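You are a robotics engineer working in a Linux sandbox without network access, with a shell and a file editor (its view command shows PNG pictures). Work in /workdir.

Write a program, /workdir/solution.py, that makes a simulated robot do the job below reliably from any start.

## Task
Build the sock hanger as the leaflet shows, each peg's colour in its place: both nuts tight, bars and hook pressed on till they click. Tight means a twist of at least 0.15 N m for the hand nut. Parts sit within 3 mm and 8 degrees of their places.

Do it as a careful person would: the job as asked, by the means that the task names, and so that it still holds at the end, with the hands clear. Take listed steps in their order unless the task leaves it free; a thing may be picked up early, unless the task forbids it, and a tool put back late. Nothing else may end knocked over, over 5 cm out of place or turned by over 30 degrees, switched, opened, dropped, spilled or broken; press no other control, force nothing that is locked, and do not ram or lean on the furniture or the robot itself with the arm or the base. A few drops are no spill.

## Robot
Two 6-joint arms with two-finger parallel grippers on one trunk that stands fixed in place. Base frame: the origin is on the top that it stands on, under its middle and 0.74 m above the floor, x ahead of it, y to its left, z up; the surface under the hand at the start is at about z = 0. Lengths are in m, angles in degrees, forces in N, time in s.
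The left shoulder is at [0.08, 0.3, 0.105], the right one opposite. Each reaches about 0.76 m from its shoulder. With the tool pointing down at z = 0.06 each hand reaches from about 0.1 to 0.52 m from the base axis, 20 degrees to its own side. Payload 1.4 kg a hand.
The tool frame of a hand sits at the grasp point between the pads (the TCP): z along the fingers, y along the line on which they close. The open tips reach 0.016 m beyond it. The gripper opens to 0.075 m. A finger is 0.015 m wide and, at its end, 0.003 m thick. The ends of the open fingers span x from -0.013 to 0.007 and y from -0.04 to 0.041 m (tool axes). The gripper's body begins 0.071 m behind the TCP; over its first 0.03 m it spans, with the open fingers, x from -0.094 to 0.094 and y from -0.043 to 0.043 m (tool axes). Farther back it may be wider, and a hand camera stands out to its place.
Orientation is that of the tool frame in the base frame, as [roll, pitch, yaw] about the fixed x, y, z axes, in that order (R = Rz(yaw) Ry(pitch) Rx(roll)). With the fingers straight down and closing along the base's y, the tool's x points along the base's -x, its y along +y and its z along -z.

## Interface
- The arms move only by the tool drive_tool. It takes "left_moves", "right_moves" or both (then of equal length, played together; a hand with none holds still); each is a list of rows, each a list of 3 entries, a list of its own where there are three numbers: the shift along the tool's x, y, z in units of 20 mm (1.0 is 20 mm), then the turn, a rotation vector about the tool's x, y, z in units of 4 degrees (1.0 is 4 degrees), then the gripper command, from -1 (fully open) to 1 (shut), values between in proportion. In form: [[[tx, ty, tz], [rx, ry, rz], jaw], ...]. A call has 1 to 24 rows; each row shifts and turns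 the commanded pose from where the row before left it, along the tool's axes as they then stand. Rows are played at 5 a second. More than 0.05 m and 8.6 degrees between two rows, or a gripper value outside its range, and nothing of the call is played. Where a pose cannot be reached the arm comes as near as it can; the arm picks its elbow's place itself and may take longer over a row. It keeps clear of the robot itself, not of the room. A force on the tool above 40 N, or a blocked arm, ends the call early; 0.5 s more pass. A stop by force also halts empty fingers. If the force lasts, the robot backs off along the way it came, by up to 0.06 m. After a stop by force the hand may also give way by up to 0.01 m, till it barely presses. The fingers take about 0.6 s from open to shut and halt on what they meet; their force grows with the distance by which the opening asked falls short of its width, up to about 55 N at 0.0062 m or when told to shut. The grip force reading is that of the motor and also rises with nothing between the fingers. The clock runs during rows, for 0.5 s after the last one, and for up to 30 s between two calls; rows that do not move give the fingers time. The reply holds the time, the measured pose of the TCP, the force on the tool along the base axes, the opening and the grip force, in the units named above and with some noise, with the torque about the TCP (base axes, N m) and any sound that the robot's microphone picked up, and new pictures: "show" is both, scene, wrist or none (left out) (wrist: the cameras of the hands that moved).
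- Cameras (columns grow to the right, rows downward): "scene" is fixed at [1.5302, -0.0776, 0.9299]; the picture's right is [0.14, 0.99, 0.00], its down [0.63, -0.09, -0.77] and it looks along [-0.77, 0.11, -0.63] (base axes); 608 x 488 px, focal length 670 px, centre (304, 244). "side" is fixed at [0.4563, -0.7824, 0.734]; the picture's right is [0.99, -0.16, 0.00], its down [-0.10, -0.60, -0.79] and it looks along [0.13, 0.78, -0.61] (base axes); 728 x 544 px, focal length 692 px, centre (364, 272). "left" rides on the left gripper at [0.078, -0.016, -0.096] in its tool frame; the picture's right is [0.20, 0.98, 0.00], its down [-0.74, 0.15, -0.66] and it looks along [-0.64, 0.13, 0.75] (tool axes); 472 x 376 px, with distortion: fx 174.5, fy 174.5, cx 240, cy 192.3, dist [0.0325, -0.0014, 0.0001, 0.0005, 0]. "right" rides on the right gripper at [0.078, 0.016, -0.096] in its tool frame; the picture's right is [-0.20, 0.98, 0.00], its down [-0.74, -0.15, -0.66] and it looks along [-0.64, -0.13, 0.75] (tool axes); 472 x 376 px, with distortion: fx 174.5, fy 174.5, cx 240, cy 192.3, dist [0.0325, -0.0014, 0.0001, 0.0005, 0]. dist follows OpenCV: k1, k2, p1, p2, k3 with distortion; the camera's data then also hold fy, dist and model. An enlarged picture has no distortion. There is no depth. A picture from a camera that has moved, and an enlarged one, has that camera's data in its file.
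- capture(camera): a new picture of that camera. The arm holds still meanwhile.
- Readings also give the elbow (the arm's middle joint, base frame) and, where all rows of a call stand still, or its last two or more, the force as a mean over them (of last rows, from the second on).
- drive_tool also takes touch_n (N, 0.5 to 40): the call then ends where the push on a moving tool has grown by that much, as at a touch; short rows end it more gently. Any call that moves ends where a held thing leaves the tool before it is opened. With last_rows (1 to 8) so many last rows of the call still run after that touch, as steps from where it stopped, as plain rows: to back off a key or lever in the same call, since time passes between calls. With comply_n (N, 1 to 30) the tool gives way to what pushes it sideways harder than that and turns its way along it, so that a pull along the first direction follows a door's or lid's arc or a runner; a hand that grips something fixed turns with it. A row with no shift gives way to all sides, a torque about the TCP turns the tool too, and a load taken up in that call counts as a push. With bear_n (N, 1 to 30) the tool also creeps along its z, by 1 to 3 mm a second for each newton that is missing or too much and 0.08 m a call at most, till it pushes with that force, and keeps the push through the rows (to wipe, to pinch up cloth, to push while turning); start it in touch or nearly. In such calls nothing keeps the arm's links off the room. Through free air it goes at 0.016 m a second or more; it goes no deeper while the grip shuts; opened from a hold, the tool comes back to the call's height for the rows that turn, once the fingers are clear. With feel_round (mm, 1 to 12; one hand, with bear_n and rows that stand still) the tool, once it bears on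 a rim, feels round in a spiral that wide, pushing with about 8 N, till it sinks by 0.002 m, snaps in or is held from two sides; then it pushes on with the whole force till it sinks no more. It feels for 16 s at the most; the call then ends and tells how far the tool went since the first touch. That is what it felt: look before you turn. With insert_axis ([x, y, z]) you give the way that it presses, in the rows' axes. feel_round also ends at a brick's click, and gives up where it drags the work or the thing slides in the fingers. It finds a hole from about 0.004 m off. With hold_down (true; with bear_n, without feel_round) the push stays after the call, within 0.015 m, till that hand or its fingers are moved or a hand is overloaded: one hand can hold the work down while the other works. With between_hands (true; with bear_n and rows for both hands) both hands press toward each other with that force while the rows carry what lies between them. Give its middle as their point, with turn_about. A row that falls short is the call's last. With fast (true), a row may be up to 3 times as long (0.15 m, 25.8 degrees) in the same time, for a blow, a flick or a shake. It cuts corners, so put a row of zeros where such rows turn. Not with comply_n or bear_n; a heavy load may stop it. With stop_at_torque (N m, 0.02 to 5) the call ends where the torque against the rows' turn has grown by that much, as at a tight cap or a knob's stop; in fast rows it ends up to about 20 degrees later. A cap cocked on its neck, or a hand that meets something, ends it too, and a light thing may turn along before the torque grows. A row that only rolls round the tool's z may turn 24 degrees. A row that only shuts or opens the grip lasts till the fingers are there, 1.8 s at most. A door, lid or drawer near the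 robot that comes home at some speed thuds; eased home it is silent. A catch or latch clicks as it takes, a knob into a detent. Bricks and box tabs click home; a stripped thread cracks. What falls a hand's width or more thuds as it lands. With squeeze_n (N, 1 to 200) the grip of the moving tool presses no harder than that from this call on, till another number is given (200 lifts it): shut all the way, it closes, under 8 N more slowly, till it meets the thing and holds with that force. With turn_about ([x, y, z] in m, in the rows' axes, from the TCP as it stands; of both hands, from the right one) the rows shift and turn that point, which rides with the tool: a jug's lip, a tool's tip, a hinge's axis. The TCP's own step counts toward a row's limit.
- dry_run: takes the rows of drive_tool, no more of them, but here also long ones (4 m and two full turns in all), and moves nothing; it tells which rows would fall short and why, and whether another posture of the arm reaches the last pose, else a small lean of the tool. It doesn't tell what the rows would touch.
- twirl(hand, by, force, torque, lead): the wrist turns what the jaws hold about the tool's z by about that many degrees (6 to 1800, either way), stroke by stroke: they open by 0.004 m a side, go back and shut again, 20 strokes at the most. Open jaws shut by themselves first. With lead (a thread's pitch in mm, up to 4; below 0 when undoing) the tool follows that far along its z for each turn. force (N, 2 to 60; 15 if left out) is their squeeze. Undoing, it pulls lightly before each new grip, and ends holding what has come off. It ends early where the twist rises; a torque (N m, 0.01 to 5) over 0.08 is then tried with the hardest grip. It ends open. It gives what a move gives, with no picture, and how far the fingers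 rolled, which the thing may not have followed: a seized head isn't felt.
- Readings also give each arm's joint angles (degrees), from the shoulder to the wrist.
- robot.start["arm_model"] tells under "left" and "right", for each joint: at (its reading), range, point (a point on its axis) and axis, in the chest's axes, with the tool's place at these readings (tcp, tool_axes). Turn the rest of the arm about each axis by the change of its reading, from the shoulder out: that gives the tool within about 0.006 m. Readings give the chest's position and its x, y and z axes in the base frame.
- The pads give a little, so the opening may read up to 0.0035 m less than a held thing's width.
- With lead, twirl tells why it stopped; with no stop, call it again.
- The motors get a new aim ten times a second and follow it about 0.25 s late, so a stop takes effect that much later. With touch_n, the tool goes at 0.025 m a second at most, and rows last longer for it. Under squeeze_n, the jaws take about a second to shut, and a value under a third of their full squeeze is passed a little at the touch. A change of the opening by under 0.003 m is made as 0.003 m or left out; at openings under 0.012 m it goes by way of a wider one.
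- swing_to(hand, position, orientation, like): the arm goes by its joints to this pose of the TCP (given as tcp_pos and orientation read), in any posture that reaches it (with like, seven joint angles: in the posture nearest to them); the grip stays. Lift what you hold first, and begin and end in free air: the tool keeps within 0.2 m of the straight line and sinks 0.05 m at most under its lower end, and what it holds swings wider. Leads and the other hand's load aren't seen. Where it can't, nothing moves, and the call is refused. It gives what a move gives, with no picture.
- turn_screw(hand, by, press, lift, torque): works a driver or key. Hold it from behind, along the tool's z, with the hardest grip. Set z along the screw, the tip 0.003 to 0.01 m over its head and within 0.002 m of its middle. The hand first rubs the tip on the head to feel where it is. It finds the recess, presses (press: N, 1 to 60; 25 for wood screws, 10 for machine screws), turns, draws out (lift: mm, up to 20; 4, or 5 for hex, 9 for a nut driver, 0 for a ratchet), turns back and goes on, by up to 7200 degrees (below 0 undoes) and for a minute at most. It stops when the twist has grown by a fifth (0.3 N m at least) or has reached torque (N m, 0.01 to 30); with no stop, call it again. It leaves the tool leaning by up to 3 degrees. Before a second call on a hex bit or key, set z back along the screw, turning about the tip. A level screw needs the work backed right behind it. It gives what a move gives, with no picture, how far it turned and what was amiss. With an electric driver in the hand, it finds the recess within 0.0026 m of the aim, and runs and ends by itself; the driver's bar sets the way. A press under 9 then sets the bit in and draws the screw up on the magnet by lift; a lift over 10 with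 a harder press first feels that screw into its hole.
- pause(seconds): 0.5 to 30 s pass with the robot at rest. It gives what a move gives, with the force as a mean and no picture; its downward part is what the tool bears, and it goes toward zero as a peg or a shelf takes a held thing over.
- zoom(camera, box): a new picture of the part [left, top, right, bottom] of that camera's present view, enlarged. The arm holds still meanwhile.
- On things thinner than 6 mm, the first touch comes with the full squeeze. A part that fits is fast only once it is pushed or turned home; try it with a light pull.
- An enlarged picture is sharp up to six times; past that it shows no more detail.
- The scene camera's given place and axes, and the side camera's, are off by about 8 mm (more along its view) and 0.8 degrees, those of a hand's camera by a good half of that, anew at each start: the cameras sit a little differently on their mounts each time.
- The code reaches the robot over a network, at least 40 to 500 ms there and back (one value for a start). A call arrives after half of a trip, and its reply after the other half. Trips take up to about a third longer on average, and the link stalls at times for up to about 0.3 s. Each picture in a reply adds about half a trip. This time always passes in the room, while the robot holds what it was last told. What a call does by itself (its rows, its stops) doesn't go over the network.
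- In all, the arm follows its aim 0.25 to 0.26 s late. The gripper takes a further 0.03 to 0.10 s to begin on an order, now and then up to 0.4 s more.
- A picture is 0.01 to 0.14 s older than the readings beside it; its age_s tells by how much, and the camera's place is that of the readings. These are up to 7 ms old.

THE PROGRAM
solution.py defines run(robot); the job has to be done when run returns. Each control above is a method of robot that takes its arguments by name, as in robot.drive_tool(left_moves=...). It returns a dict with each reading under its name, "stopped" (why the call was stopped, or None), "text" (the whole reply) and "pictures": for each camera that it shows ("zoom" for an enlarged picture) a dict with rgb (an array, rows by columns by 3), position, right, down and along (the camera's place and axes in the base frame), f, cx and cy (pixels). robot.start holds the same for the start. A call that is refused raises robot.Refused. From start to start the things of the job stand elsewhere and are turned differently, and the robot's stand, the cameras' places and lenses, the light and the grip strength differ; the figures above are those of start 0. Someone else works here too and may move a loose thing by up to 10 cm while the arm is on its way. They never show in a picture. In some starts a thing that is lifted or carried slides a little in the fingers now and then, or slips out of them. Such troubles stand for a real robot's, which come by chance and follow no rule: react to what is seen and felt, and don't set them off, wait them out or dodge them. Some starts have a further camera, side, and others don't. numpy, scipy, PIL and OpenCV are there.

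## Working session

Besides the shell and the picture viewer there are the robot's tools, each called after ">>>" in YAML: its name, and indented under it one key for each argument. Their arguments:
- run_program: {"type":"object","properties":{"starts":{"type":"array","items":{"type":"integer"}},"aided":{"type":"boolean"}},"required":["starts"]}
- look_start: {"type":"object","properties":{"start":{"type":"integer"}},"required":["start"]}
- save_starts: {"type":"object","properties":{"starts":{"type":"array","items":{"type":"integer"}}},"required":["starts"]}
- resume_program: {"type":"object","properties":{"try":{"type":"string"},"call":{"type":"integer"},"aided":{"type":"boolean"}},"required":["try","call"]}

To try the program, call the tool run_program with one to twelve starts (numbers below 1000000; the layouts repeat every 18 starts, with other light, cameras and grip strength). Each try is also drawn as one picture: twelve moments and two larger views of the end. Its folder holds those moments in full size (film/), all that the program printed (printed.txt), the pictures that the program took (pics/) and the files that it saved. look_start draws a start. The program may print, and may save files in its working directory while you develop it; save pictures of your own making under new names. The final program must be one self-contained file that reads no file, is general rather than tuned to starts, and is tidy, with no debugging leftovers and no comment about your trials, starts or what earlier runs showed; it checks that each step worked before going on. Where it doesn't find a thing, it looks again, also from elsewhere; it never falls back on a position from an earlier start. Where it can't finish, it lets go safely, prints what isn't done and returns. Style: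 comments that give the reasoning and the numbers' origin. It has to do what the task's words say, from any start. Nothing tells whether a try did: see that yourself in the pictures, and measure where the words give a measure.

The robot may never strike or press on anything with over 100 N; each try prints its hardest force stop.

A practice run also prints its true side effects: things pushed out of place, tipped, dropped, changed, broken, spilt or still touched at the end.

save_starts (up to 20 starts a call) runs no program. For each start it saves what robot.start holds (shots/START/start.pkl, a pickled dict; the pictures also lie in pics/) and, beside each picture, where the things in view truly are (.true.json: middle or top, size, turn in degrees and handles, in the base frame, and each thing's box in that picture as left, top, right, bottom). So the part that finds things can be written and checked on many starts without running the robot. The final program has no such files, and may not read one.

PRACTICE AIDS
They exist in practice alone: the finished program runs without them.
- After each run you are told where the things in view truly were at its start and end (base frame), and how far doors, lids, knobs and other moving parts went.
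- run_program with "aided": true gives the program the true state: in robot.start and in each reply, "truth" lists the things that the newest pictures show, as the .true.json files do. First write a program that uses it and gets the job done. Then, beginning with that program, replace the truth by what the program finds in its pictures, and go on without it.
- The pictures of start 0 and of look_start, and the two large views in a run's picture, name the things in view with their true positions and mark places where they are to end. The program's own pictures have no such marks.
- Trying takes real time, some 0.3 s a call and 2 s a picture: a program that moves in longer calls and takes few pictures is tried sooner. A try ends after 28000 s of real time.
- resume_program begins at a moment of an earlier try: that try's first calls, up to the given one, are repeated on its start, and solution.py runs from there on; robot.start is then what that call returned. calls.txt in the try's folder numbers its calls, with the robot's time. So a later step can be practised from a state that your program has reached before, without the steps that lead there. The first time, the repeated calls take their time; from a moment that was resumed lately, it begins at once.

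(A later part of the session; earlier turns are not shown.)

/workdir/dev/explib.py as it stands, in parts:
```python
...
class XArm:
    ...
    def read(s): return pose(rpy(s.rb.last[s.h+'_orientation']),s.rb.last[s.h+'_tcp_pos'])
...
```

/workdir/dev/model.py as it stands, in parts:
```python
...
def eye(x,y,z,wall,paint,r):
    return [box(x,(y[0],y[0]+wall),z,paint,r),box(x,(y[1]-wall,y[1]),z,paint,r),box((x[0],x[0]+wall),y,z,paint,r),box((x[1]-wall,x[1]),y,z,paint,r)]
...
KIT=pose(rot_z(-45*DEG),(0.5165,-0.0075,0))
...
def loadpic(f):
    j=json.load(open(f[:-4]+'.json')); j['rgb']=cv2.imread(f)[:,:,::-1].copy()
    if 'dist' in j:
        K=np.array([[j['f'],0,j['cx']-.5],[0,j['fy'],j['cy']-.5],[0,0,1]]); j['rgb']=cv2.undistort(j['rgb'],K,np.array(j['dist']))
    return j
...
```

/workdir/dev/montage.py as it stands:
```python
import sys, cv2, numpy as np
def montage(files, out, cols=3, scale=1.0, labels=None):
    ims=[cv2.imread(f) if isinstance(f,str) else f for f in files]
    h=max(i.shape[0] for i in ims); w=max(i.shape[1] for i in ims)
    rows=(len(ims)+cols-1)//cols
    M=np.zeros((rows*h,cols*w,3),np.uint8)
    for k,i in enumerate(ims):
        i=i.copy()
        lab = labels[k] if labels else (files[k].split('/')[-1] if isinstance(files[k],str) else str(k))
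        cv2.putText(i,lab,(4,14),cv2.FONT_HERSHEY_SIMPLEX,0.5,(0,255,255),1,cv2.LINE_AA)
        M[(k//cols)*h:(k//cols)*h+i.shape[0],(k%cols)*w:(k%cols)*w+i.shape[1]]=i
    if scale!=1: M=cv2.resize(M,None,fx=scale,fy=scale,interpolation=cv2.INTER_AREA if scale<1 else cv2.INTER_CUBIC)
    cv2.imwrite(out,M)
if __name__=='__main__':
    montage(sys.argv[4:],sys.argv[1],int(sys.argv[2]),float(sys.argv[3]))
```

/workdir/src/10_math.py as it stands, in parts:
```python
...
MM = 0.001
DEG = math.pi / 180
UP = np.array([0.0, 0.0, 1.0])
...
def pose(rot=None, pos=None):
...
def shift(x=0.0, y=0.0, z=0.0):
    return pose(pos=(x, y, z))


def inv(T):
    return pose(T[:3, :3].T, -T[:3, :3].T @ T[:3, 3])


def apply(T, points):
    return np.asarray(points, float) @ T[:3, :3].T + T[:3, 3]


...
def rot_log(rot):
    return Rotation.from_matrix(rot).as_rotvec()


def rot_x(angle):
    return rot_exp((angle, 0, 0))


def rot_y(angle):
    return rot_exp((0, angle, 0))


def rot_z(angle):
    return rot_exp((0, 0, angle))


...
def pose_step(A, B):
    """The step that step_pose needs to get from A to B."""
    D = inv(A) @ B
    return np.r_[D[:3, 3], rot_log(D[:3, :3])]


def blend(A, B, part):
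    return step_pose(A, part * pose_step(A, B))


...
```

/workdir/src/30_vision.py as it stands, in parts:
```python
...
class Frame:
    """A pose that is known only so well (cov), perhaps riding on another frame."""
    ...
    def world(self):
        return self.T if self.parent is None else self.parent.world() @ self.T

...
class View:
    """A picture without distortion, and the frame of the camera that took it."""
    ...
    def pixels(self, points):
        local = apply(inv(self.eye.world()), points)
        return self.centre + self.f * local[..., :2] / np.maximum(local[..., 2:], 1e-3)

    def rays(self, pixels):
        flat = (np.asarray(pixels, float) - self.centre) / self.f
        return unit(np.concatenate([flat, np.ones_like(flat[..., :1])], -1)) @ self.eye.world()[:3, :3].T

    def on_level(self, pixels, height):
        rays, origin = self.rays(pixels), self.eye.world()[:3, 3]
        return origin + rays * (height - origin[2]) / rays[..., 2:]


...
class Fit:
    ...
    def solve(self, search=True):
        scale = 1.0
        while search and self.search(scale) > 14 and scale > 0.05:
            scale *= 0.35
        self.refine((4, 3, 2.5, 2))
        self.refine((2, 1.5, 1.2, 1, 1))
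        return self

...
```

```bash
cd /workdir && ls runs/006_start*/pics/*zoom.png | awk -F/ '{print $2,$4}' | tr '\n' ' '; python3 dev/montage.py view/a.png 3 1 runs/006_start2/pics/009_zoom.png runs/006_start5/pics/009_zoom.png runs/006_start14/pics/009_zoom.png runs/006_start2/pics/018_zoom.png runs/006_start5/pics/018_zoom.png runs/006_start14/pics/018_zoom.png
```

```text
006_start14 002_zoom.png 006_start14 003_zoom.png 006_start14 004_zoom.png 006_start14 005_zoom.png 006_start14 006_zoom.png 006_start14 007_zoom.png 006_start14 008_zoom.png 006_start14 009_zoom.png 006_start14 010_zoom.png 006_start14 011_zoom.png 006_start14 012_zoom.png 006_start14 013_zoom.png 006_start14 014_zoom.png 006_start14 015_zoom.png 006_start14 016_zoom.png 006_start14 017_zoom.png 006_start2 002_zoom.png 006_start2 003_zoom.png 006_start2 004_zoom.png 006_start2 005_zoom.png 006_start2 006_zoom.png 006_start2 007_zoom.png 006_start2 008_zoom.png 006_start2 009_zoom.png 006_start2 010_zoom.png 006_start2 011_zoom.png 006_start2 012_zoom.png 006_start2 013_zoom.png 006_start2 014_zoom.png 006_start2 015_zoom.png 006_start2 017_zoom.png 006_start2 018_zoom.png 006_start5 002_zoom.png 006_start5 003_zoom.png 006_start5 004_zoom.png 006_start5 005_zoom.png 006_start5 006_zoom.png 006_start5 007_zoom.png 006_start5 008_zoom.png 006_start5 009_zoom.png 006_start5 010_zoom.png 006_start5 011_zoom.png 006_start5 012_zoom.png 006_start5 013_zoom.png 006_start5 014_zoom.png 006_start5 015_zoom.png 006_start5 016_zoom.png 006_start5 017_zoom.png [ WARN:0@0.044] global loadsave.cpp:275 findDecoder imread_('runs/006_start5/pics/018_zoom.png'): can't open/read file: check file path/integrity
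[ WARN:0@0.044] global loadsave.cpp:275 findDecoder imread_('runs/006_start14/pics/018_zoom.png'): can't open/read file: check file path/integrity
Traceback (most recent call last):
  File "/workdir/dev/montage.py", line 15, in <module>
    montage(sys.argv[4:],sys.argv[1],int(sys.argv[2]),float(sys.argv[3]))
    ~~~~~~~^^^^^^^^^^^^^^^^^^^^^^^^^^^^^^^^^^^^^^^^^^^^^^^^^^^^^^^^^^^^^^
  File "/workdir/dev/montage.py", line 4, in montage
    h=max(i.shape[0] for i in ims); w=max(i.shape[1] for i in ims)
  File "/workdir/dev/montage.py", line 4, in <genexpr>
    h=max(i.shape[0] for i in ims); w=max(i.shape[1] for i in ims)
          ^^^^^^^
AttributeError: 'NoneType' object has no attribute 'shape'
```

View /workdir/view/a.png

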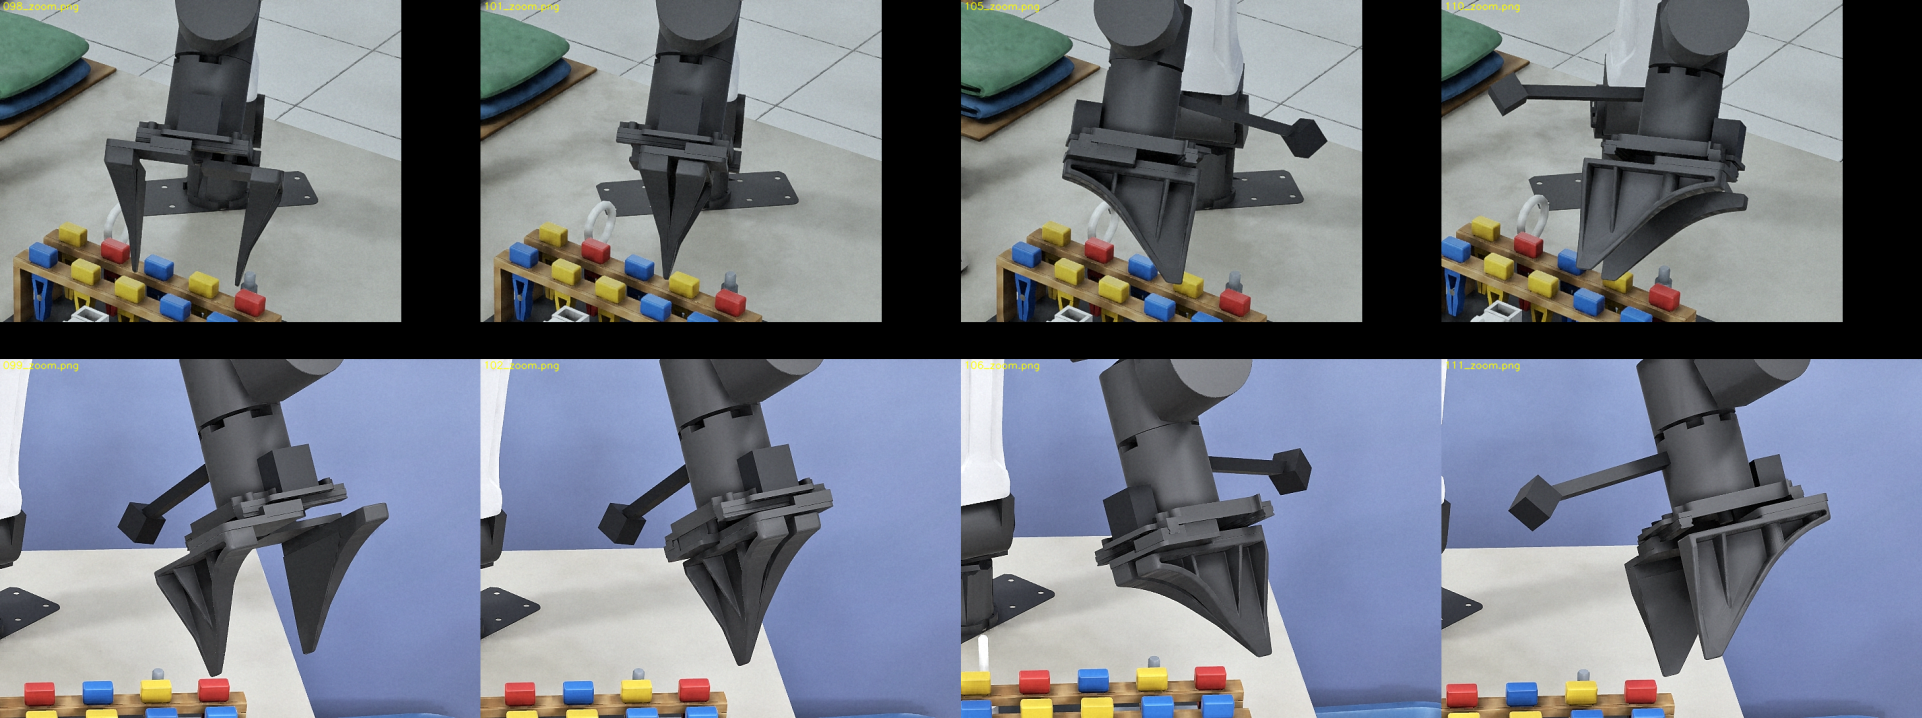

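```bash
cd /workdir && python3 dev/montage.py view/a.png 3 0.9 runs/006_start2/pics/009_zoom.png runs/006_start5/pics/000_scene.png runs/006_start14/pics/000_scene.png runs/006_start2/pics/018_zoom.png runs/006_start5/pics/017_zoom.png runs/006_start14/pics/017_zoom.png
```

```text
(no output)
```

View /workdir/view/a.png

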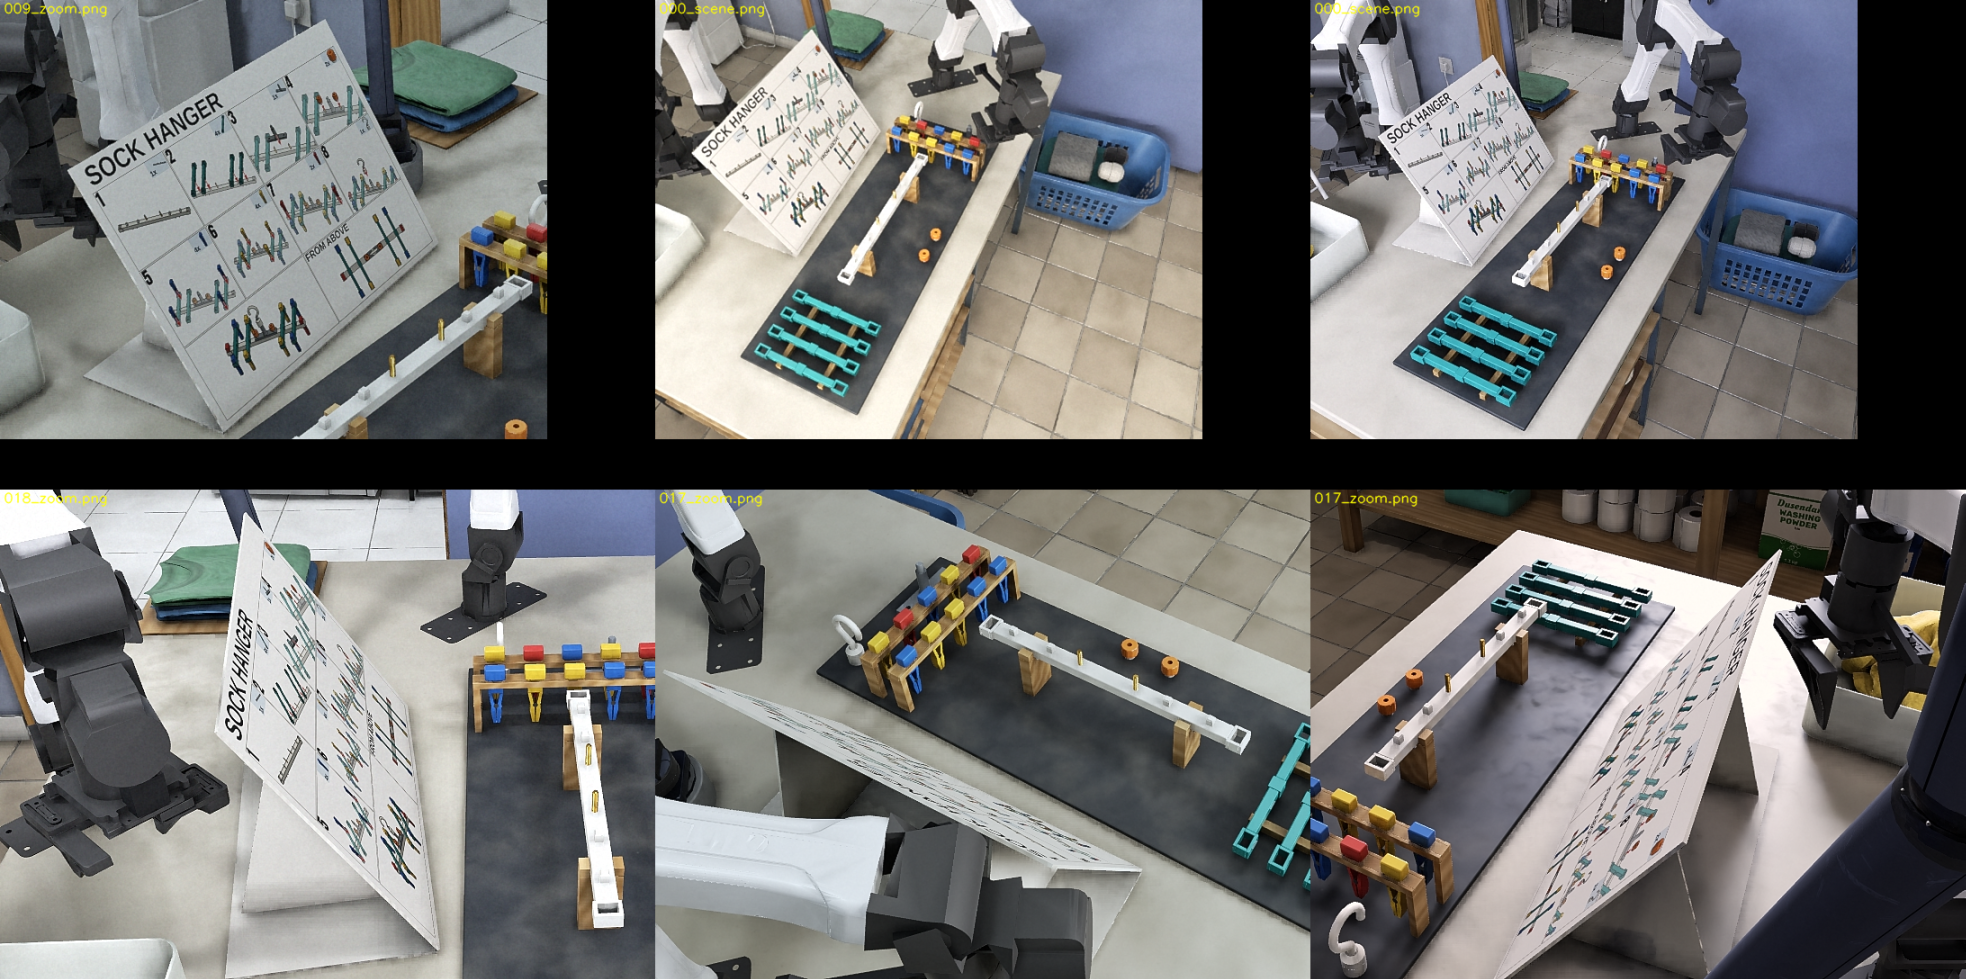

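```bash
cd /workdir && cat > dev/leaf.py <<'EOF'
import sys; sys.path.insert(0,'dev')
from model import *
from montage import montage
P,cams,bods=pickle.load(open('dev/ba2.pkl','rb'))
C={n:T for r in cams.values() for n,T in r}
def view(f): return View(loadpic(f),Frame(C[f]))
def tri(obs):
    A=np.zeros((3,3));b=np.zeros(3)
    for v,p in obs:
        d=v.rays(p);o=v.eye.world()[:3,3];M=np.eye(3)-np.outer(d,d);A+=M;b+=M@o
    return np.linalg.solve(A,b)
K=lambda p:(apply(inv(KIT),p)*1e3).round(0)
a=view('runs/006_start2/pics/009_zoom.png'); b=view('runs/006_start2/pics/018_zoom.png')
f=lambda x,y,ox=0,oy=0:((x-ox)/.9,(y-oy)/.9)
for n,p,q in [('TL',(68,170),(215,735)),('TR',(328,20),(247,514)),('BL',(223,432),(439,950)),('BR',(438,246),(412,702)),('baseL',(84,378),(226,977))]:
    print(n,K(tri([(a,f(*p)),(b,f(*q,0,490))])))
print('strut foot',K(b.on_level(f(243,912,0,490),0.003)))
print('trunk foot',K(a.on_level(f(403,185),0)))
# top-down mosaic of the table
out=[]
for fn in ['runs/006_start2/pics/000_scene.png','runs/006_start2/pics/000_side.png','runs/006_start5/pics/000_scene.png','runs/006_start5/pics/000_side.png','runs/006_start14/pics/000_side.png','runs/001_start0/pics/000_scene.png']:
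    v=view(fn); U,V=np.meshgrid(np.arange(-900,800,3.),np.arange(300,-900,-3.))
    px=v.pixels(apply(KIT,np.stack([U,V,0*U],-1)*MM)).astype(np.float32)
    im=cv2.remap(v.rgb[:,:,::-1].copy(),px,None,cv2.INTER_LINEAR)
    for u in range(-800,800,200):
        for w in range(-800,300,200):
            c=(int((u+900)/3),int((300-w)/3)); cv2.drawMarker(im,c,(0,0,255) if u or w else (0,255,0),cv2.MARKER_CROSS,7)
    for u,w in ((-540,-106),(-116,-530),(-370,-360)): cv2.circle(im,(int((u+900)/3),int((300-w)/3)),12,(255,0,255),1)
    out.append(im)
montage(out,'view/a.png',3)
EOF
python3 dev/leaf.py
```

```text
TL [ 150. -299.  262.]
TR [-271. -351.  262.]
BL [ 132. -149.    5.]
BR [-276. -194.   12.]
baseL [ 154. -338.    0.]
strut foot [  71. -338.    3.]
trunk foot [-377. -335.    0.]
```

View /workdir/view/a.png

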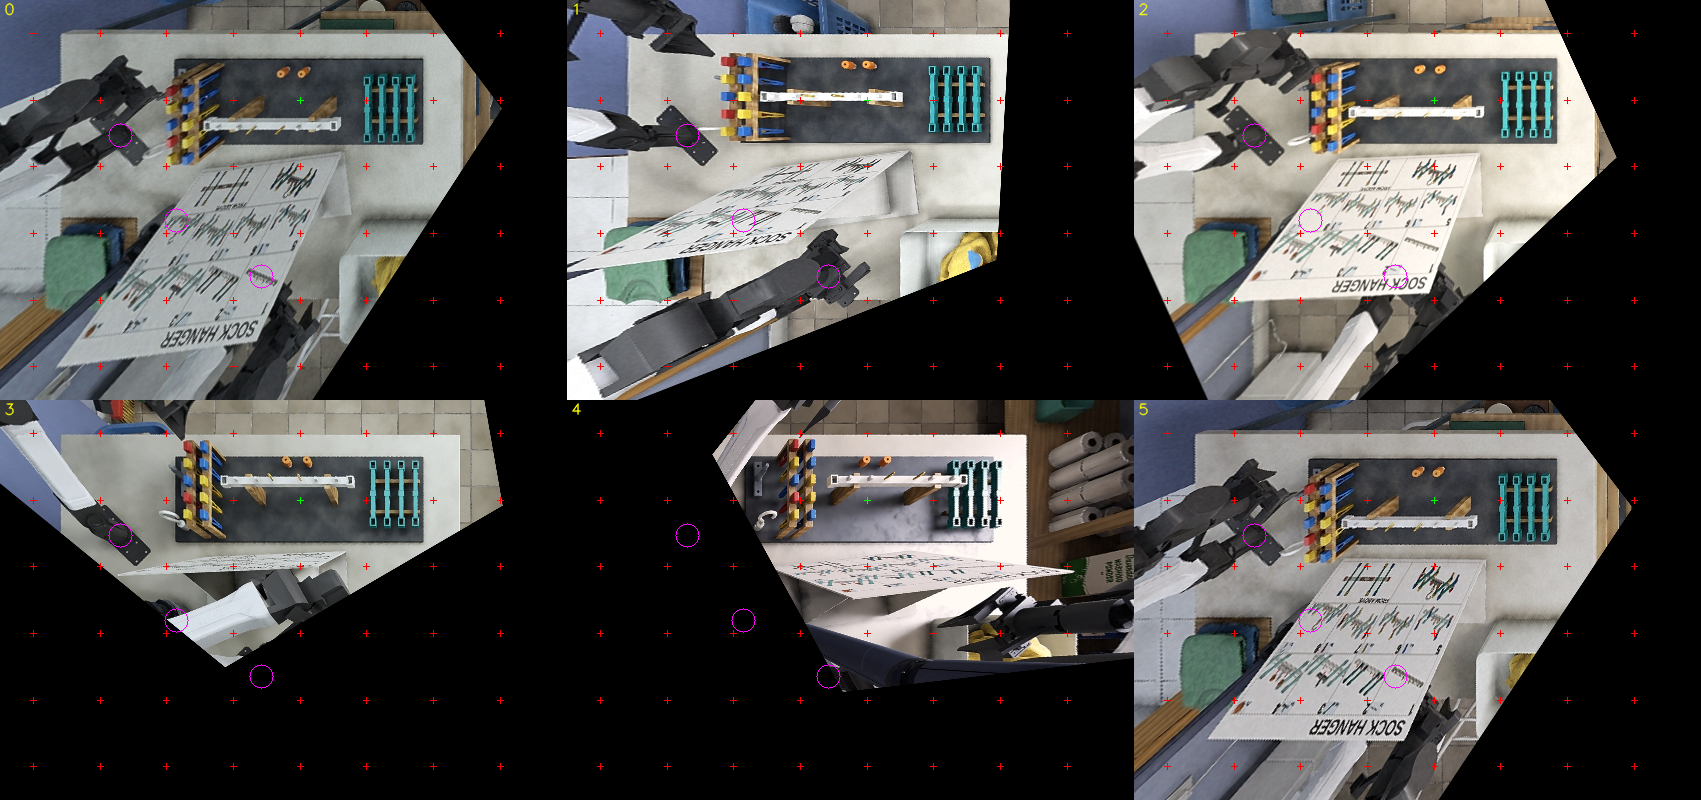

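```bash
cd /workdir
python3 - <<'EOF'
import pickle,numpy as np
np.set_printoptions(precision=4,suppress=True,linewidth=170)
for n in (1,7):
    s=pickle.load(open(f'shots/{n}/start.pkl','rb'))
    print([k for k in s])
    for h in ('left','right'):
        m=s['arm_model'][h]
        for k,v in m.items(): print(h,k,v)
        print(s[h+'_tcp_pos'],s[h+'_orientation'],s[h+'_joint angles'],s[h+'_elbow'])
    break
print(s['text'][:1500])
EOF
cat dev/jlog.py
```

```text
['stopped', 'text', 'time', 'left_tcp_pos', 'left_orientation', 'left_wrist_force', 'left_wrist_torque', 'left_grip_width', 'left_grasp_force', 'left_joint angles', 'left_elbow', 'right_tcp_pos', 'right_orientation', 'right_wrist_force', 'right_wrist_torque', 'right_grip_width', 'right_grasp_force', 'right_joint angles', 'right_elbow', 'chest position', 'chest axes', 'pictures', 'arm_model']
left at [0.51, 25.27, 0.0, 73.61, 81.58, 89.34, 0.7]
left range [[-148.0, 173.0], [-88.0, 118.0], [0.0, 0.0], [2.0, 175.0], [-88.0, 88.0], [2.0, 178.0], [-118.0, 118.0]]
left point [[0.06, 0.3, -0.0409], [0.08, 0.2998, 0.0], [0.08, 0.2998, 0.0], [0.1927, 0.2988, 0.2388], [0.444, 0.2965, 0.2602], [0.4829, 0.2962, 0.1859], [0.4431, 0.2962, 0.1509]]
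left axis [[0.0, 0.0, -1.0], [0.0089, 1.0, 0.0], [0.0, 0.0, 0.0], [0.0089, 1.0, 0.0], [0.0089, 1.0, 0.0], [0.9999, -0.0089, -0.0081], [0.0082, 0.0115, 0.9999]]
left slides [False, False, False, False, False, False, False]
left tcp [0.3981, 0.2945, 0.0203]
left tool_axes [[-1.0, -0.0033, 0.0082], [-0.0034, 0.9999, -0.0115], [-0.0082, -0.0115, -0.9999]]
[0.3981, 0.2943, 0.1252] [-179.3, -0.5, -179.8] [0.5, 25.3, 0.0, 73.6, 81.6, 89.3, 0.7] [0.1929, 0.299, 0.3439]
right at [-15.33, 4.62, 0.0, 98.88, 77.81, 89.2, -14.94]
right range [[-148.0, 173.0], [-88.0, 118.0], [0.0, 0.0], [2.0, 175.0], [-88.0, 88.0], [2.0, 178.0], [-118.0, 118.0]]
right point [[0.06, -0.3, -0.0409], [0.0793, -0.3053, 0.0], [0.0793, -0.3053, 0.0], [0.0998, -0.3109, 0.2632], [0.3431, -0.3776, 0.2643], [0.3795, -0.3876, 0.1894], [0.3408, -0.3764, 0.1551]]
right axis [[0.0, 0.0, 1.0], [0.2643, 0.9644, 0.0], [0.0, 0.0, 0.0], [0.2643, 0.9644, 0.0], [0.2643, 0.9644, 0.0], [-0.9642, 0.2643, 0.0229], [-0.0184, 0.0196, -0.9996]]
right slides [False, False, False, False, False, False, False]
right tcp [0.2944, -0.3736, 0.0249]
right tool_axes [[-0.9998, 0.0068, 0.0185], [0.0071, 0.9998, 0.0195], [-0.0184, 0.0196, -0.9996]]
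[0.2943, -0.3735, 0.13] [178.9, -1.1, 179.6] [-15.3, 4.6, 0.0, 98.9, 77.8, 89.2, -14.9] [0.1001, -0.311, 0.3679]
time: 0.0
left_tcp_pos: [0.3981, 0.2943, 0.1252]
left_orientation: [-179.3, -0.5, -179.8]
left_wrist_force: [0.6, -0.4, 0.1]
left_wrist_torque: [-0.01, -0.05, 0.01]
left_grip_width: 0.0749
left_grasp_force: 0.1
left_joint angles: [0.5, 25.3, 0.0, 73.6, 81.6, 89.3, 0.7]
left_elbow: [0.1929, 0.299, 0.3439]
right_tcp_pos: [0.2943, -0.3735, 0.13]
right_orientation: [178.9, -1.1, 179.6]
right_wrist_force: [0.2, -0.2, 0.3]
right_wrist_torque: [0.02, 0.01, -0.02]
right_grip_width: 0.0749
right_grasp_force: 0.0
right_joint angles: [-15.3, 4.6, 0.0, 98.9, 77.8, 89.2, -14.9]
right_elbow: [0.1001, -0.311, 0.3679]
chest position: [-0.0001, 0.0, 0.1049]
chest axes: [[1.0, 0.0, 0.0], [0.0, 1.0, 0.0], [0.0, 0.0, 1.0]]
import sys; sys.path.insert(0,'dev')
from kin0 import *
def jl(run,h,lo=0,hi=9999):
    st,LOG=pickle.load(open(run+'/log.pkl','rb'))
    K=Kin(st,h); T=K.T0.copy(); T=pose(rpy(st[h+'_orientation']),st[h+'_tcp_pos']); q=K.at; out=[]
    for n,name,kw,r in LOG:
        if name=='drive_tool' and h+'_moves' in kw:
            for t,w,j in kw[h+'_moves']:
                T=T@pose(rotv(np.radians(4*np.array(w))),0.02*np.array(t))
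            q,e=K.ik(T,q); m=np.array(r[h+'_joint angles'])[[0,1,3,4,5,6]]
            if lo<=n<=hi: print(n,np.degrees(q).round(1),(m-np.degrees(q)).round(1),((np.array(r[h+'_tcp_pos'])-T[:3,3])*1e3).round(1), ((K.fk(np.radians(m))[:3,3]-r[h+'_tcp_pos'])*1e3).round(1))
if __name__=='__main__': jl(sys.argv[1],sys.argv[2],int(sys.argv[3]),int(sys.argv[4]))
```

```bash
cd /workdir && python3 - <<'EOF'
import pickle,glob,numpy as np
exec(open('src/10_math.py').read())
from scipy.optimize import least_squares
np.set_printoptions(precision=5,suppress=True,linewidth=170)
D=[]
for f in glob.glob('shots/*/start.pkl'):
    s=pickle.load(open(f,'rb'))
    for h in ('left','right'):
        m=s['arm_model'][h]; D.append((h,np.array(m['at']),np.array(m['tcp'])+[0,0,.105],np.array(m['tool_axes']).T,10,np.array(m['point'])+[0,0,.105]))
for run in ('004_start2','005_start2'):
    st,LOG=pickle.load(open(f'runs/{run}/log.pkl','rb'))
    for n,name,kw,r in LOG:
        if name=='drive_tool':
            for h in ('left','right'):
                if h+'_moves' in kw: D.append((h,np.array(r[h+'_joint angles']),np.array(r[h+'_tcp_pos']),Rotation.from_euler('xyz',r[h+'_orientation'],degrees=True).as_matrix(),1,None))
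def fk(h,j,p):
    q=j[[0,1,3,4,5,6]]*DEG; q[4]-=90*DEG
    if h=='left': q=q*[-1,1,1,1,-1,-1]
    d=lambda a:np.array([np.sin(a),0,np.cos(a)])
    ph=q[1]+q[2]+q[3]; Z=rot_z(q[0]); b=np.array([.06,.3 if h=='left' else -.3,.105])
    E=[p[0],0,0]+p[1]*d(q[1]); P4=E+p[2]*d(q[1]+q[2]-p[3]); W=P4+p[4]*d(ph)
    R=Z@rot_y(ph)@rot_x(q[4])@rot_z(q[5]); return b+Z@W+R@[p[5],p[7],p[6]],R,b+Z@E,b+Z@P4
def res(p):
    o=[]
    for h,j,t,R,w,pts in D:
        a,b,E,P4=fk(h,j,p); o+=list(w*(a-t)*1e3)
        if pts is not None: o+=list(w*(E-pts[3])*1e3)+list(w*(P4-pts[4])*1e3)
    return o
r=least_squares(res,[.02,.264,.2523,13.75*DEG,.074,.044,.166,0]); print(r.x,r.x[3]/DEG)
e=np.array([np.r_[(fk(h,j,r.x)[0]-t)*1e3,rot_log(fk(h,j,r.x)[1]@R.T)/DEG,w] for h,j,t,R,w,_ in D])
print(e[e[:,6]==10].std(0),e[e[:,6]==1].std(0),len(e))
print(LOG[0][3]['text'])
EOF
```

```text
[ 0.01999  0.26404  0.25224  0.24015  0.07388  0.044    0.16642 -0.00001] 13.759624789306473
[0.03119 0.03426 0.03246 0.00334 0.00478 0.00372 0.     ] [0.208   0.23707 0.36333 0.04514 0.05471 0.0554  0.     ] 134
time: 1.2
left_tcp_pos: [0.3705, 0.2947, 0.1692]
left_orientation: [-179.6, 14.1, -179.9]
left_wrist_force: [5.8, 0.2, 3.3]
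left_wrist_torque: [-0.03, 0.07, 0.01]
left_grip_width: 0.075
left_grasp_force: 0.2
left_joint angles: [0.8, 5.8, 0.0, 87.6, 72.5, 89.8, 0.8]
left_elbow: [0.107, 0.2989, 0.368]
right_tcp_pos: [0.294, -0.3746, 0.1254]
right_orientation: [179.4, -0.5, 179.6]
right_wrist_force: [0.3, 0.4, 0.6]
right_wrist_torque: [0.02, 0.01, -0.01]
right_grip_width: 0.075
right_grasp_force: 0.1
right_joint angles: [-15.3, 4.1, 0.0, 100.4, 76.2, 89.5, -14.9]
right_elbow: [0.0969, -0.31, 0.368]
left joints allow a turn about the tool's z of: [120.0, -120.0]
chest position: [-0.0, -0.0, 0.1051]
chest axes: [[1.0, 0.0, 0.0], [0.0, 1.0, 0.0], [0.0, 0.0, 1.0]]
```

```bash
cd /workdir && cat > src/40_kinematics.py <<'EOF'


# ---------------------------------------------------------------- kinematics

# Link lengths (m), worked out from the joint axes in arm_model.
SHOULDER, UPPER_ARM, FOREARM, WRIST = 0.02, 0.264, 0.25224, 0.0739
FOREARM_BEND = 13.76 * DEG
TCP_FROM_WRIST = np.array([0.044, 0.0, 0.1664])


def turns(axis, angles):
    """Rotation matrices about x, y or z (0, 1, 2) for an array of angles."""
    out = np.zeros(np.shape(angles) + (3, 3))
    i, j = (axis + 1) % 3, (axis + 2) % 3
    out[..., axis, axis] = 1
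    out[..., i, i] = out[..., j, j] = np.cos(angles)
    out[..., j, i], out[..., i, j] = np.sin(angles), -np.sin(angles)
    return out


def poses(rot, pos):
    rot, pos = np.asarray(rot), np.asarray(pos, float)
    out = np.zeros(np.broadcast_shapes(rot.shape[:-2], pos.shape[:-1]) + (4, 4))
    out[..., :3, :3], out[..., :3, 3], out[..., 3, 3] = rot, pos, 1
    return out


def pointing(heading, tilt, roll=0.0):
    """Tool axes for fingers that lean out of the vertical by `tilt`, toward `heading`."""
    return turns(2, heading) @ turns(1, np.pi - np.asarray(tilt)) @ turns(2, roll)


class Kinematics:
    """Joint vectors hold the six real joints (radians): swing, shoulder, elbow, wrist pitch,
    wrist yaw and roll, signed alike for both arms. All methods take batches."""

    REAL = [0, 1, 3, 4, 5, 6]
    ZERO = np.array([0, 0, 0, 0, 90, 0])

    def __init__(self, model, chest):
        mirror = np.sign(model['axis'][0][2])
        self.signs = np.array([mirror, 1, 1, 1, mirror, mirror])
        self.base = np.add(chest, [*model['point'][0][:2], model['point'][1][2]]).round(3)
        self.low, self.high = np.sort([self.from_reading(side) for side in np.transpose(model['range'])], 0)

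    def from_reading(self, angles):
        return (np.asarray(angles, float)[self.REAL] - self.ZERO) * self.signs * DEG

    def to_reading(self, q):
        return np.insert(q / DEG * self.signs + self.ZERO, 2, 0.0).tolist()

    def chain(self, q):
        """The tool's pose, a point on each joint's axis, and each axis."""
        q = np.moveaxis(np.asarray(q, float), -1, 0)
        swing = turns(2, q[0])
        links = [swing @ turns(1, a) for a in (q[1], q[1] + q[2] - FOREARM_BEND, q[1] + q[2] + q[3])]
        points = [self.base + 0 * swing[..., 0], self.base + SHOULDER * swing[..., 0]]
        for link, length in zip(links, (UPPER_ARM, FOREARM, WRIST)):
            points.append(points[-1] + length * link[..., 2])
        rot = links[2] @ turns(0, q[4]) @ turns(2, q[5])
        axes = [swing[..., 2]] + 3 * [swing[..., 1]] + [links[2][..., 0], rot[..., 2]]
        return poses(rot, points[-1] + rot @ TCP_FROM_WRIST), np.stack(points + points[-1:], -2), np.stack(axes, -2)

    def tool(self, q):
        return self.chain(q)[0]

    def jacobian(self, q, point=None):
        """Shift of a point on the tool (the TCP if left out) and turn, per radian of each joint."""
        T, points, axes = self.chain(q)
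        return np.r_[np.cross(axes, (T[:3, 3] if point is None else point) - points).T, axes.T]

    def joints(self, T):
        """The elbow-up posture for a tool pose; NaN where the arm is too short."""
        rot = T[..., :3, :3]
        wrist = T[..., :3, 3] - rot @ TCP_FROM_WRIST - self.base
        swing = np.arctan2(wrist[..., 1], wrist[..., 0])
        rot = turns(2, -swing) @ rot
        pitch = np.arctan2(rot[..., 0, 2], rot[..., 2, 2]) % (2 * math.pi)
        yaw, roll = -np.arcsin(np.clip(rot[..., 1, 2], -1, 1)), np.arctan2(rot[..., 1, 0], rot[..., 1, 1])
        out = np.hypot(wrist[..., 0], wrist[..., 1]) - SHOULDER - WRIST * np.sin(pitch)
        up = wrist[..., 2] - WRIST * np.cos(pitch)
        cosine = (out ** 2 + up ** 2 - UPPER_ARM ** 2 - FOREARM ** 2) / (2 * UPPER_ARM * FOREARM)
        bend = np.arccos(np.where(np.abs(cosine) < 1, cosine, np.nan))
        shoulder = np.arctan2(out, up) - np.arctan2(FOREARM * np.sin(bend), UPPER_ARM + FOREARM * np.cos(bend))
        elbow = bend + FOREARM_BEND
        return np.stack([swing, shoulder, elbow, pitch - shoulder - elbow, yaw, roll], -1)

    def margin(self, q):
        """How far the nearest joint is from its stop, a straight elbow counted as one (radians)."""
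        room = np.minimum(np.minimum(q - self.low, self.high - q).min(-1), q[..., 2] - FOREARM_BEND - 12 * DEG)
        return np.nan_to_num(room, nan=-1.0)
EOF
cat > dev/xlib.py <<'EOF'
import pickle
np.set_printoptions(precision=2,suppress=True,linewidth=190)
LOG=[]
class Spy:
    def __init__(s,robot): s.r=robot; s.start=robot.start; s.Refused=robot.Refused; s.last=robot.start; s.n=0; s.note={}
    def __getattr__(s,name):
        f=getattr(s.r,name)
        def g(**kw):
            r=f(**kw); s.n+=1
            rec={k:v for k,v in r.items() if k!='pictures'}
            rec['pictures']={c:{k:v for k,v in p.items() if k!='rgb'} for c,p in (r.get('pictures') or {}).items()}
            LOG.append((s.n,name,kw,rec,dict(s.note)))
            if 'left_tcp_pos' in r: s.last=r
            return r
        return g
    def save(s):
        pickle.dump(({k:v for k,v in s.start.items() if k!='pictures'},LOG),open('log.pkl','wb'))
KIT=pose(rot_z(-45*DEG),(0.5165,-0.0075,0))
def kp(u,v,z,heading,tilt,roll=0): return KIT@pose(pointing(heading*DEG,tilt*DEG,roll*DEG),np.array([u,v,z])*MM)
def rpose(r,h): return pose(Rotation.from_euler('xyz',r[h+'_orientation'],degrees=True).as_matrix(),r[h+'_tcp_pos'])
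class XArm:
    def __init__(s,rb,h):
        s.rb=rb; s.h=h; s.K=Kinematics(rb.start['arm_model'][h],rb.start['chest position']); s.cmd=s.read(); s.jaw=-1.
    def read(s): return rpose(s.rb.last,s.h)
    def q(s): return s.K.joints(s.read())
    def rows(s,Ts):
        out=[]
        for T in Ts:
            assert s.K.margin(s.K.joints(T))>0,(s.h,s.K.joints(T)/DEG)
            d=pose_step(s.cmd,T); out.append([(d[:3]/.02).tolist(),(d[3:]/DEG/4).tolist(),float(s.jaw)]); s.cmd=T
        s.rb.note[s.h]=s.cmd
        return out
    def line(s,T,step=.03,turn=6,n=0):
        d=pose_step(s.cmd,T); n=n or max(1,math.ceil(np.linalg.norm(d[:3])/step),math.ceil(np.linalg.norm(d[3:])/DEG/turn))
        return [blend(s.cmd,T,(i+1)/n) for i in range(n)]
    def play(s,Ts,**kw):
        for i in range(0,len(Ts),24):
            r=s.rb.drive_tool(**{s.h+'_moves':s.rows(Ts[i:i+24])},**kw)
        return r
    def go(s,T,step=.03,turn=6,n=0,hold=0,**kw): return s.play(s.line(T,step,turn,n)+[T]*hold,**kw)
    def swing(s,T):
        s.cmd=T; s.rb.note[s.h]=T
        return s.rb.swing_to(hand=s.h,position=T[:3,3].tolist(),orientation=Rotation.from_matrix(T[:3,:3]).as_euler('xyz',degrees=True).tolist(),like=s.K.to_reading(s.K.joints(T)))
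def both(A,TA,B,TB,**kw): return A.rb.drive_tool(**{A.h+'_moves':A.rows(TA),B.h+'_moves':B.rows(TB)},**kw)
def zoom_at(rb,cam,pic,P,half):
    d=np.array(P)-pic['position']; z=d@pic['along']
    u=pic['cx']+pic['f']*(d@pic['right'])/z; v=pic['cy']+pic['f']*(d@pic['down'])/z
    H,W=pic['rgb'].shape[:2]
    h=min(max(half/z*pic['f'],H/12),H/2); w=h*W/H
    u=min(max(u,w),W-w); v=min(max(v,h),H-h)
    return rb.zoom(camera=cam,box=[int(max(0,u-w)),int(max(0,v-h)),int(min(W,u+w)),int(min(H,v+h))])
EOF
cat > dev/e5.py <<'EOF'
def run(robot):
    rb=Spy(robot); L=XArm(rb,'left'); R=XArm(rb,'right')
    try:
        L.jaw=1; L.go(shift(0,0,.08)@L.cmd); L.go(kp(-30,-30,230,5,40))
        R.go(pose(pointing(-40*DEG,15*DEG),(.25,-.46,.25)));R.go(pose(pointing(-45*DEG,55*DEG),(.52,-.75,.25)))
        qa,qb=L.K.joints(L.cmd),R.K.joints(R.cmd); w=np.array([1,1,1,1,1,1])*DEG
        rb.note['phase']='stairs'
        for s in list(np.arange(0,3.01,.5))+list(np.arange(2.8,-3.01,-.2))+list(np.arange(-2.8,3.01,.2)):
            both(L,[L.K.tool(qa+s*w)],R,[R.K.tool(qb+s*w)])
        rb.note['phase']='creep'
        for t in (1,3,10): rb.pause(seconds=t)
        rb.note['phase']='repeat'
        for a in (4,4,4,-4,-4,6,3):
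            S=[a/2,a,a,a*.7,a*.45,a*.25,a*.1,0]
            both(L,[L.K.tool(qa+s*w) for s in S],R,[R.K.tool(qb+s*w) for s in S])
        rb.note['phase']='dither'
        for a in (1,-1,1,-1):
            S=[a*2.6*(1-i/23)*(-1)**(i//2) for i in range(24)]
            both(L,[L.K.tool(qa+s*w) for s in S],R,[R.K.tool(qb+s*w) for s in S])
        rb.note['phase']='swing'
        L.swing(kp(-30,-60,200,5,40)); L.swing(kp(-30,-60,200,5,40)); L.go(L.cmd)
        rb.note['phase']='press'
        L.go(kp(-30,-70,150,4,35)); L.go(kp(-30,-70,50,4,35))
        for z in list(range(40,-81,-10))+list(range(-60,61,20)):
            r=L.go(kp(-30,-70,z,4,35),hold=2)
            if abs(r['left_wrist_force'][2])>30: break
        L.go(kp(-30,-70,50,4,35))
        for n in (5,15,30):
            rb.note['phase']='bear%d'%n
            L.go(kp(-30,-70,25,4,35))
            ax=(L.cmd[:3,:3].T@-UP).tolist()
            try: r=L.play([L.cmd]*20,bear_n=n,insert_axis=ax)
            except rb.Refused as e: print(e); r=L.play([L.cmd]*20,bear_n=n)
            print(r['text']); rb.pause(seconds=1); L.go(L.cmd); L.go(kp(-30,-70,100,4,35)); L.go(kp(-30,-70,150,4,35)); L.swing(L.cmd)
    finally: rb.save()
EOF
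cat src/10_math.py src/40_kinematics.py dev/xlib.py dev/e5.py > solution.py
python3 - <<'EOF'
exec(open('solution.py').read())
s=pickle.load(open('shots/1/start.pkl','rb'))
for h in ('left','right'):
    K=Kinematics(s['arm_model'][h],s['chest position']); q=K.from_reading(s['arm_model'][h]['at']); print(K.base,K.low/DEG,K.high/DEG,q/DEG,K.joints(rpose(s,h))/DEG,(K.tool(q)-rpose(s,h))[:3,3]*1e3)
print(K.joints(pose(pointing(-45*DEG,55*DEG),(.52,-.75,.25)))/DEG)
K=Kinematics(s['arm_model']['left'],s['chest position'])
for T in (kp(-30,-30,230,5,40),kp(-30,-70,150,4,35),kp(-30,-70,-80,4,35)): print(K.joints(T)/DEG)
EOF
```

```text
[0.06 0.3  0.1 ] [-173.  -88.    2.  -88.  -88. -118.] [148. 118. 175.  88.  88. 118.] [-0.51 25.27 73.61 81.58  0.66 -0.7 ] [-0.52 25.31 73.57 81.61  0.71 -0.72] [-0.04  0.24  0.07]
[ 0.06 -0.3   0.1 ] [-148.  -88.    2.  -88.  -88. -118.] [173. 118. 175.  88.  88. 118.] [-15.33   4.62  98.88  77.81  -0.8  -14.94] [-15.3    4.63  98.85  77.87  -0.78 -14.9 ] [ 0.08 -0.1  -0.12]
[-44.24    nan    nan    nan   0.62   0.44]
[-36.04  36.14  38.12  65.81   2.55   3.04]
[-41.04  32.36  61.33  51.3   -0.02  -0.03]
[-41.04  44.98  95.17   4.85  -0.02  -0.03]
```

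```bash
cd /workdir && sed -i 's/(.52,-.75,.25)/(.49,-.72,.22)/' dev/e5.py && cat src/10_math.py src/40_kinematics.py dev/xlib.py dev/e5.py > solution.py && python3 - <<'EOF'
exec(open('solution.py').read())
s=pickle.load(open('shots/1/start.pkl','rb'))
K=Kinematics(s['arm_model']['right'],s['chest position'])
print(K.joints(pose(pointing(-45*DEG,55*DEG),(.49,-.72,.22)))/DEG)
EOF
```

```text
[-44.17  41.22  41.56  42.22   0.68   0.47]
```

>>> run_program:
  starts: [2,5]

```text
start 2: the program crashed; ended at 0 s after 0 calls; force stops 0; side effects: none; picture: runs/007_start2/film.png
truly, at the start (base frame, m): hanging peg middle [0.387, 0.187, 0.055], turned 135.0 degrees; hanging peg middle [0.29, 0.089, 0.055], turned 135.0 degrees; hanging peg middle [0.324, 0.185, 0.055], turned 135.0 degrees; hanging peg middle [0.42, 0.219, 0.055], turned 135.0 degrees; hanging peg middle [0.322, 0.122, 0.055], turned 135.0 degrees; hanging peg middle [0.356, 0.218, 0.055], turned 135.0 degrees; hanging peg middle [0.259, 0.12, 0.055], turned 135.0 degrees; hanging peg middle [0.355, 0.154, 0.055], turned 135.0 degrees; hanging peg middle [0.389, 0.25, 0.055], turned 135.0 degrees; hanging peg middle [0.291, 0.153, 0.055], turned 135.0 degrees; hanger post middle [0.318, 0.269, 0.038], turned -135.0 degrees; cross bar middle [0.761, -0.252, 0.027], turned 135.0 degrees; cross bar middle [0.732, -0.223, 0.027], turned 135.0 degrees; cross bar middle [0.703, -0.194, 0.027], turned 135.0 degrees; cross bar middle [0.674, -0.165, 0.027], turned 135.0 degrees; hand nut middle [0.608, 0.042, 0.019], turned 135.0 degrees
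truly, at the end (base frame, m): hanging peg middle [0.387, 0.187, 0.055], turned 135.0 degrees; hanging peg middle [0.29, 0.089, 0.055], turned 135.0 degrees; hanging peg middle [0.324, 0.185, 0.055], turned 135.0 degrees; hanging peg middle [0.42, 0.219, 0.055], turned 135.0 degrees; hanging peg middle [0.322, 0.122, 0.055], turned 135.0 degrees; hanging peg middle [0.356, 0.218, 0.055], turned 135.0 degrees; hanging peg middle [0.259, 0.12, 0.055], turned 135.0 degrees; hanging peg middle [0.355, 0.154, 0.055], turned 135.0 degrees; hanging peg middle [0.389, 0.25, 0.055], turned 135.0 degrees; hanging peg middle [0.291, 0.153, 0.055], turned 135.0 degrees; hanger post middle [0.318, 0.269, 0.038], turned -135.0 degrees; cross bar middle [0.761, -0.252, 0.027], turned 135.0 degrees; cross bar middle [0.732, -0.223, 0.027], turned 135.0 degrees; cross bar middle [0.703, -0.194, 0.027], turned 135.0 degrees; cross bar middle [0.674, -0.165, 0.027], turned 135.0 degrees; hand nut middle [0.608, 0.042, 0.019], turned 135.0 degrees
Traceback (most recent call last):
  File "solution.py", line 235, in run
    L.jaw=1; L.go(shift(0,0,.08)@L.cmd); L.go(kp(-30,-30,230,5,40))
             ~~~~^^^^^^^^^^^^^^^^^^^^^^
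  File "solution.py", line 220, in go
    def go(s,T,step=.03,turn=6,n=0,hold=0,**kw): return s.play(s.line(T,step,turn,n)+[T]*hold,**kw)
                                                        ~~~~~~^^^^^^^^^^^^^^^^^^^^^^^^^^^^^^^^^^^^^
  File "solution.py", line 218, in play
    r=s.rb.drive_tool(**{s.h+'_moves':s.rows(Ts[i:i+24])},**kw)
                                      ~~~~~~^^^^^^^^^^^^
  File "solution.py", line 209, in rows
    assert s.K.margin(s.K.joints(T))>0,(s.h,s.K.joints(T)/DEG)
           ^^^^^^^^^^^^^^^^^^^^^^^^^^^
AssertionError: ('left', array([-0.5 , 27.87, 58.44, 93.98,  0.6 , -0.5 ]))

start 5: the program crashed; ended at 0 s after 0 calls; force stops 0; side effects: none; picture: runs/007_start5/film.png
truly, at the start (base frame, m): hanging peg middle [0.387, 0.187, 0.055], turned 135.0 degrees; hanging peg middle [0.29, 0.089, 0.055], turned 135.0 degrees; hanging peg middle [0.324, 0.185, 0.055], turned 135.0 degrees; hanging peg middle [0.42, 0.219, 0.055], turned 135.0 degrees; hanging peg middle [0.322, 0.122, 0.055], turned 135.0 degrees; hanging peg middle [0.356, 0.218, 0.055], turned 135.0 degrees; hanging peg middle [0.259, 0.12, 0.055], turned 135.0 degrees; hanging peg middle [0.355, 0.154, 0.055], turned 135.0 degrees; hanging peg middle [0.389, 0.25, 0.055], turned 135.0 degrees; hanging peg middle [0.291, 0.153, 0.055], turned 135.0 degrees; hanger post middle [0.318, 0.269, 0.038], turned -135.0 degrees; cross bar middle [0.761, -0.252, 0.027], turned 135.0 degrees; cross bar middle [0.732, -0.223, 0.027], turned 135.0 degrees; cross bar middle [0.703, -0.194, 0.027], turned 135.0 degrees; cross bar middle [0.674, -0.165, 0.027], turned 135.0 degrees; hand nut middle [0.608, 0.042, 0.019], turned 135.0 degrees
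truly, at the end (base frame, m): hanging peg middle [0.387, 0.187, 0.055], turned 135.0 degrees; hanging peg middle [0.29, 0.089, 0.055], turned 135.0 degrees; hanging peg middle [0.324, 0.185, 0.055], turned 135.0 degrees; hanging peg middle [0.42, 0.219, 0.055], turned 135.0 degrees; hanging peg middle [0.322, 0.122, 0.055], turned 135.0 degrees; hanging peg middle [0.356, 0.218, 0.055], turned 135.0 degrees; hanging peg middle [0.259, 0.12, 0.055], turned 135.0 degrees; hanging peg middle [0.355, 0.154, 0.055], turned 135.0 degrees; hanging peg middle [0.389, 0.25, 0.055], turned 135.0 degrees; hanging peg middle [0.291, 0.153, 0.055], turned 135.0 degrees; hanger post middle [0.318, 0.269, 0.038], turned -135.0 degrees; cross bar middle [0.761, -0.252, 0.027], turned 135.0 degrees; cross bar middle [0.732, -0.223, 0.027], turned 135.0 degrees; cross bar middle [0.703, -0.194, 0.027], turned 135.0 degrees; cross bar middle [0.674, -0.165, 0.027], turned 135.0 degrees; hand nut middle [0.608, 0.042, 0.019], turned 135.0 degrees
Traceback (most recent call last):
  File "solution.py", line 235, in run
    L.jaw=1; L.go(shift(0,0,.08)@L.cmd); L.go(kp(-30,-30,230,5,40))
             ~~~~^^^^^^^^^^^^^^^^^^^^^^
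  File "solution.py", line 220, in go
    def go(s,T,step=.03,turn=6,n=0,hold=0,**kw): return s.play(s.line(T,step,turn,n)+[T]*hold,**kw)
                                                        ~~~~~~^^^^^^^^^^^^^^^^^^^^^^^^^^^^^^^^^^^^^
  File "solution.py", line 218, in play
    r=s.rb.drive_tool(**{s.h+'_moves':s.rows(Ts[i:i+24])},**kw)
                                      ~~~~~~^^^^^^^^^^^^
  File "solution.py", line 209, in rows
    assert s.K.margin(s.K.joints(T))>0,(s.h,s.K.joints(T)/DEG)
           ^^^^^^^^^^^^^^^^^^^^^^^^^^^
AssertionError: ('left', array([-0.54, 27.33, 60.57, 92.29,  0.5 , -0.74]))
```

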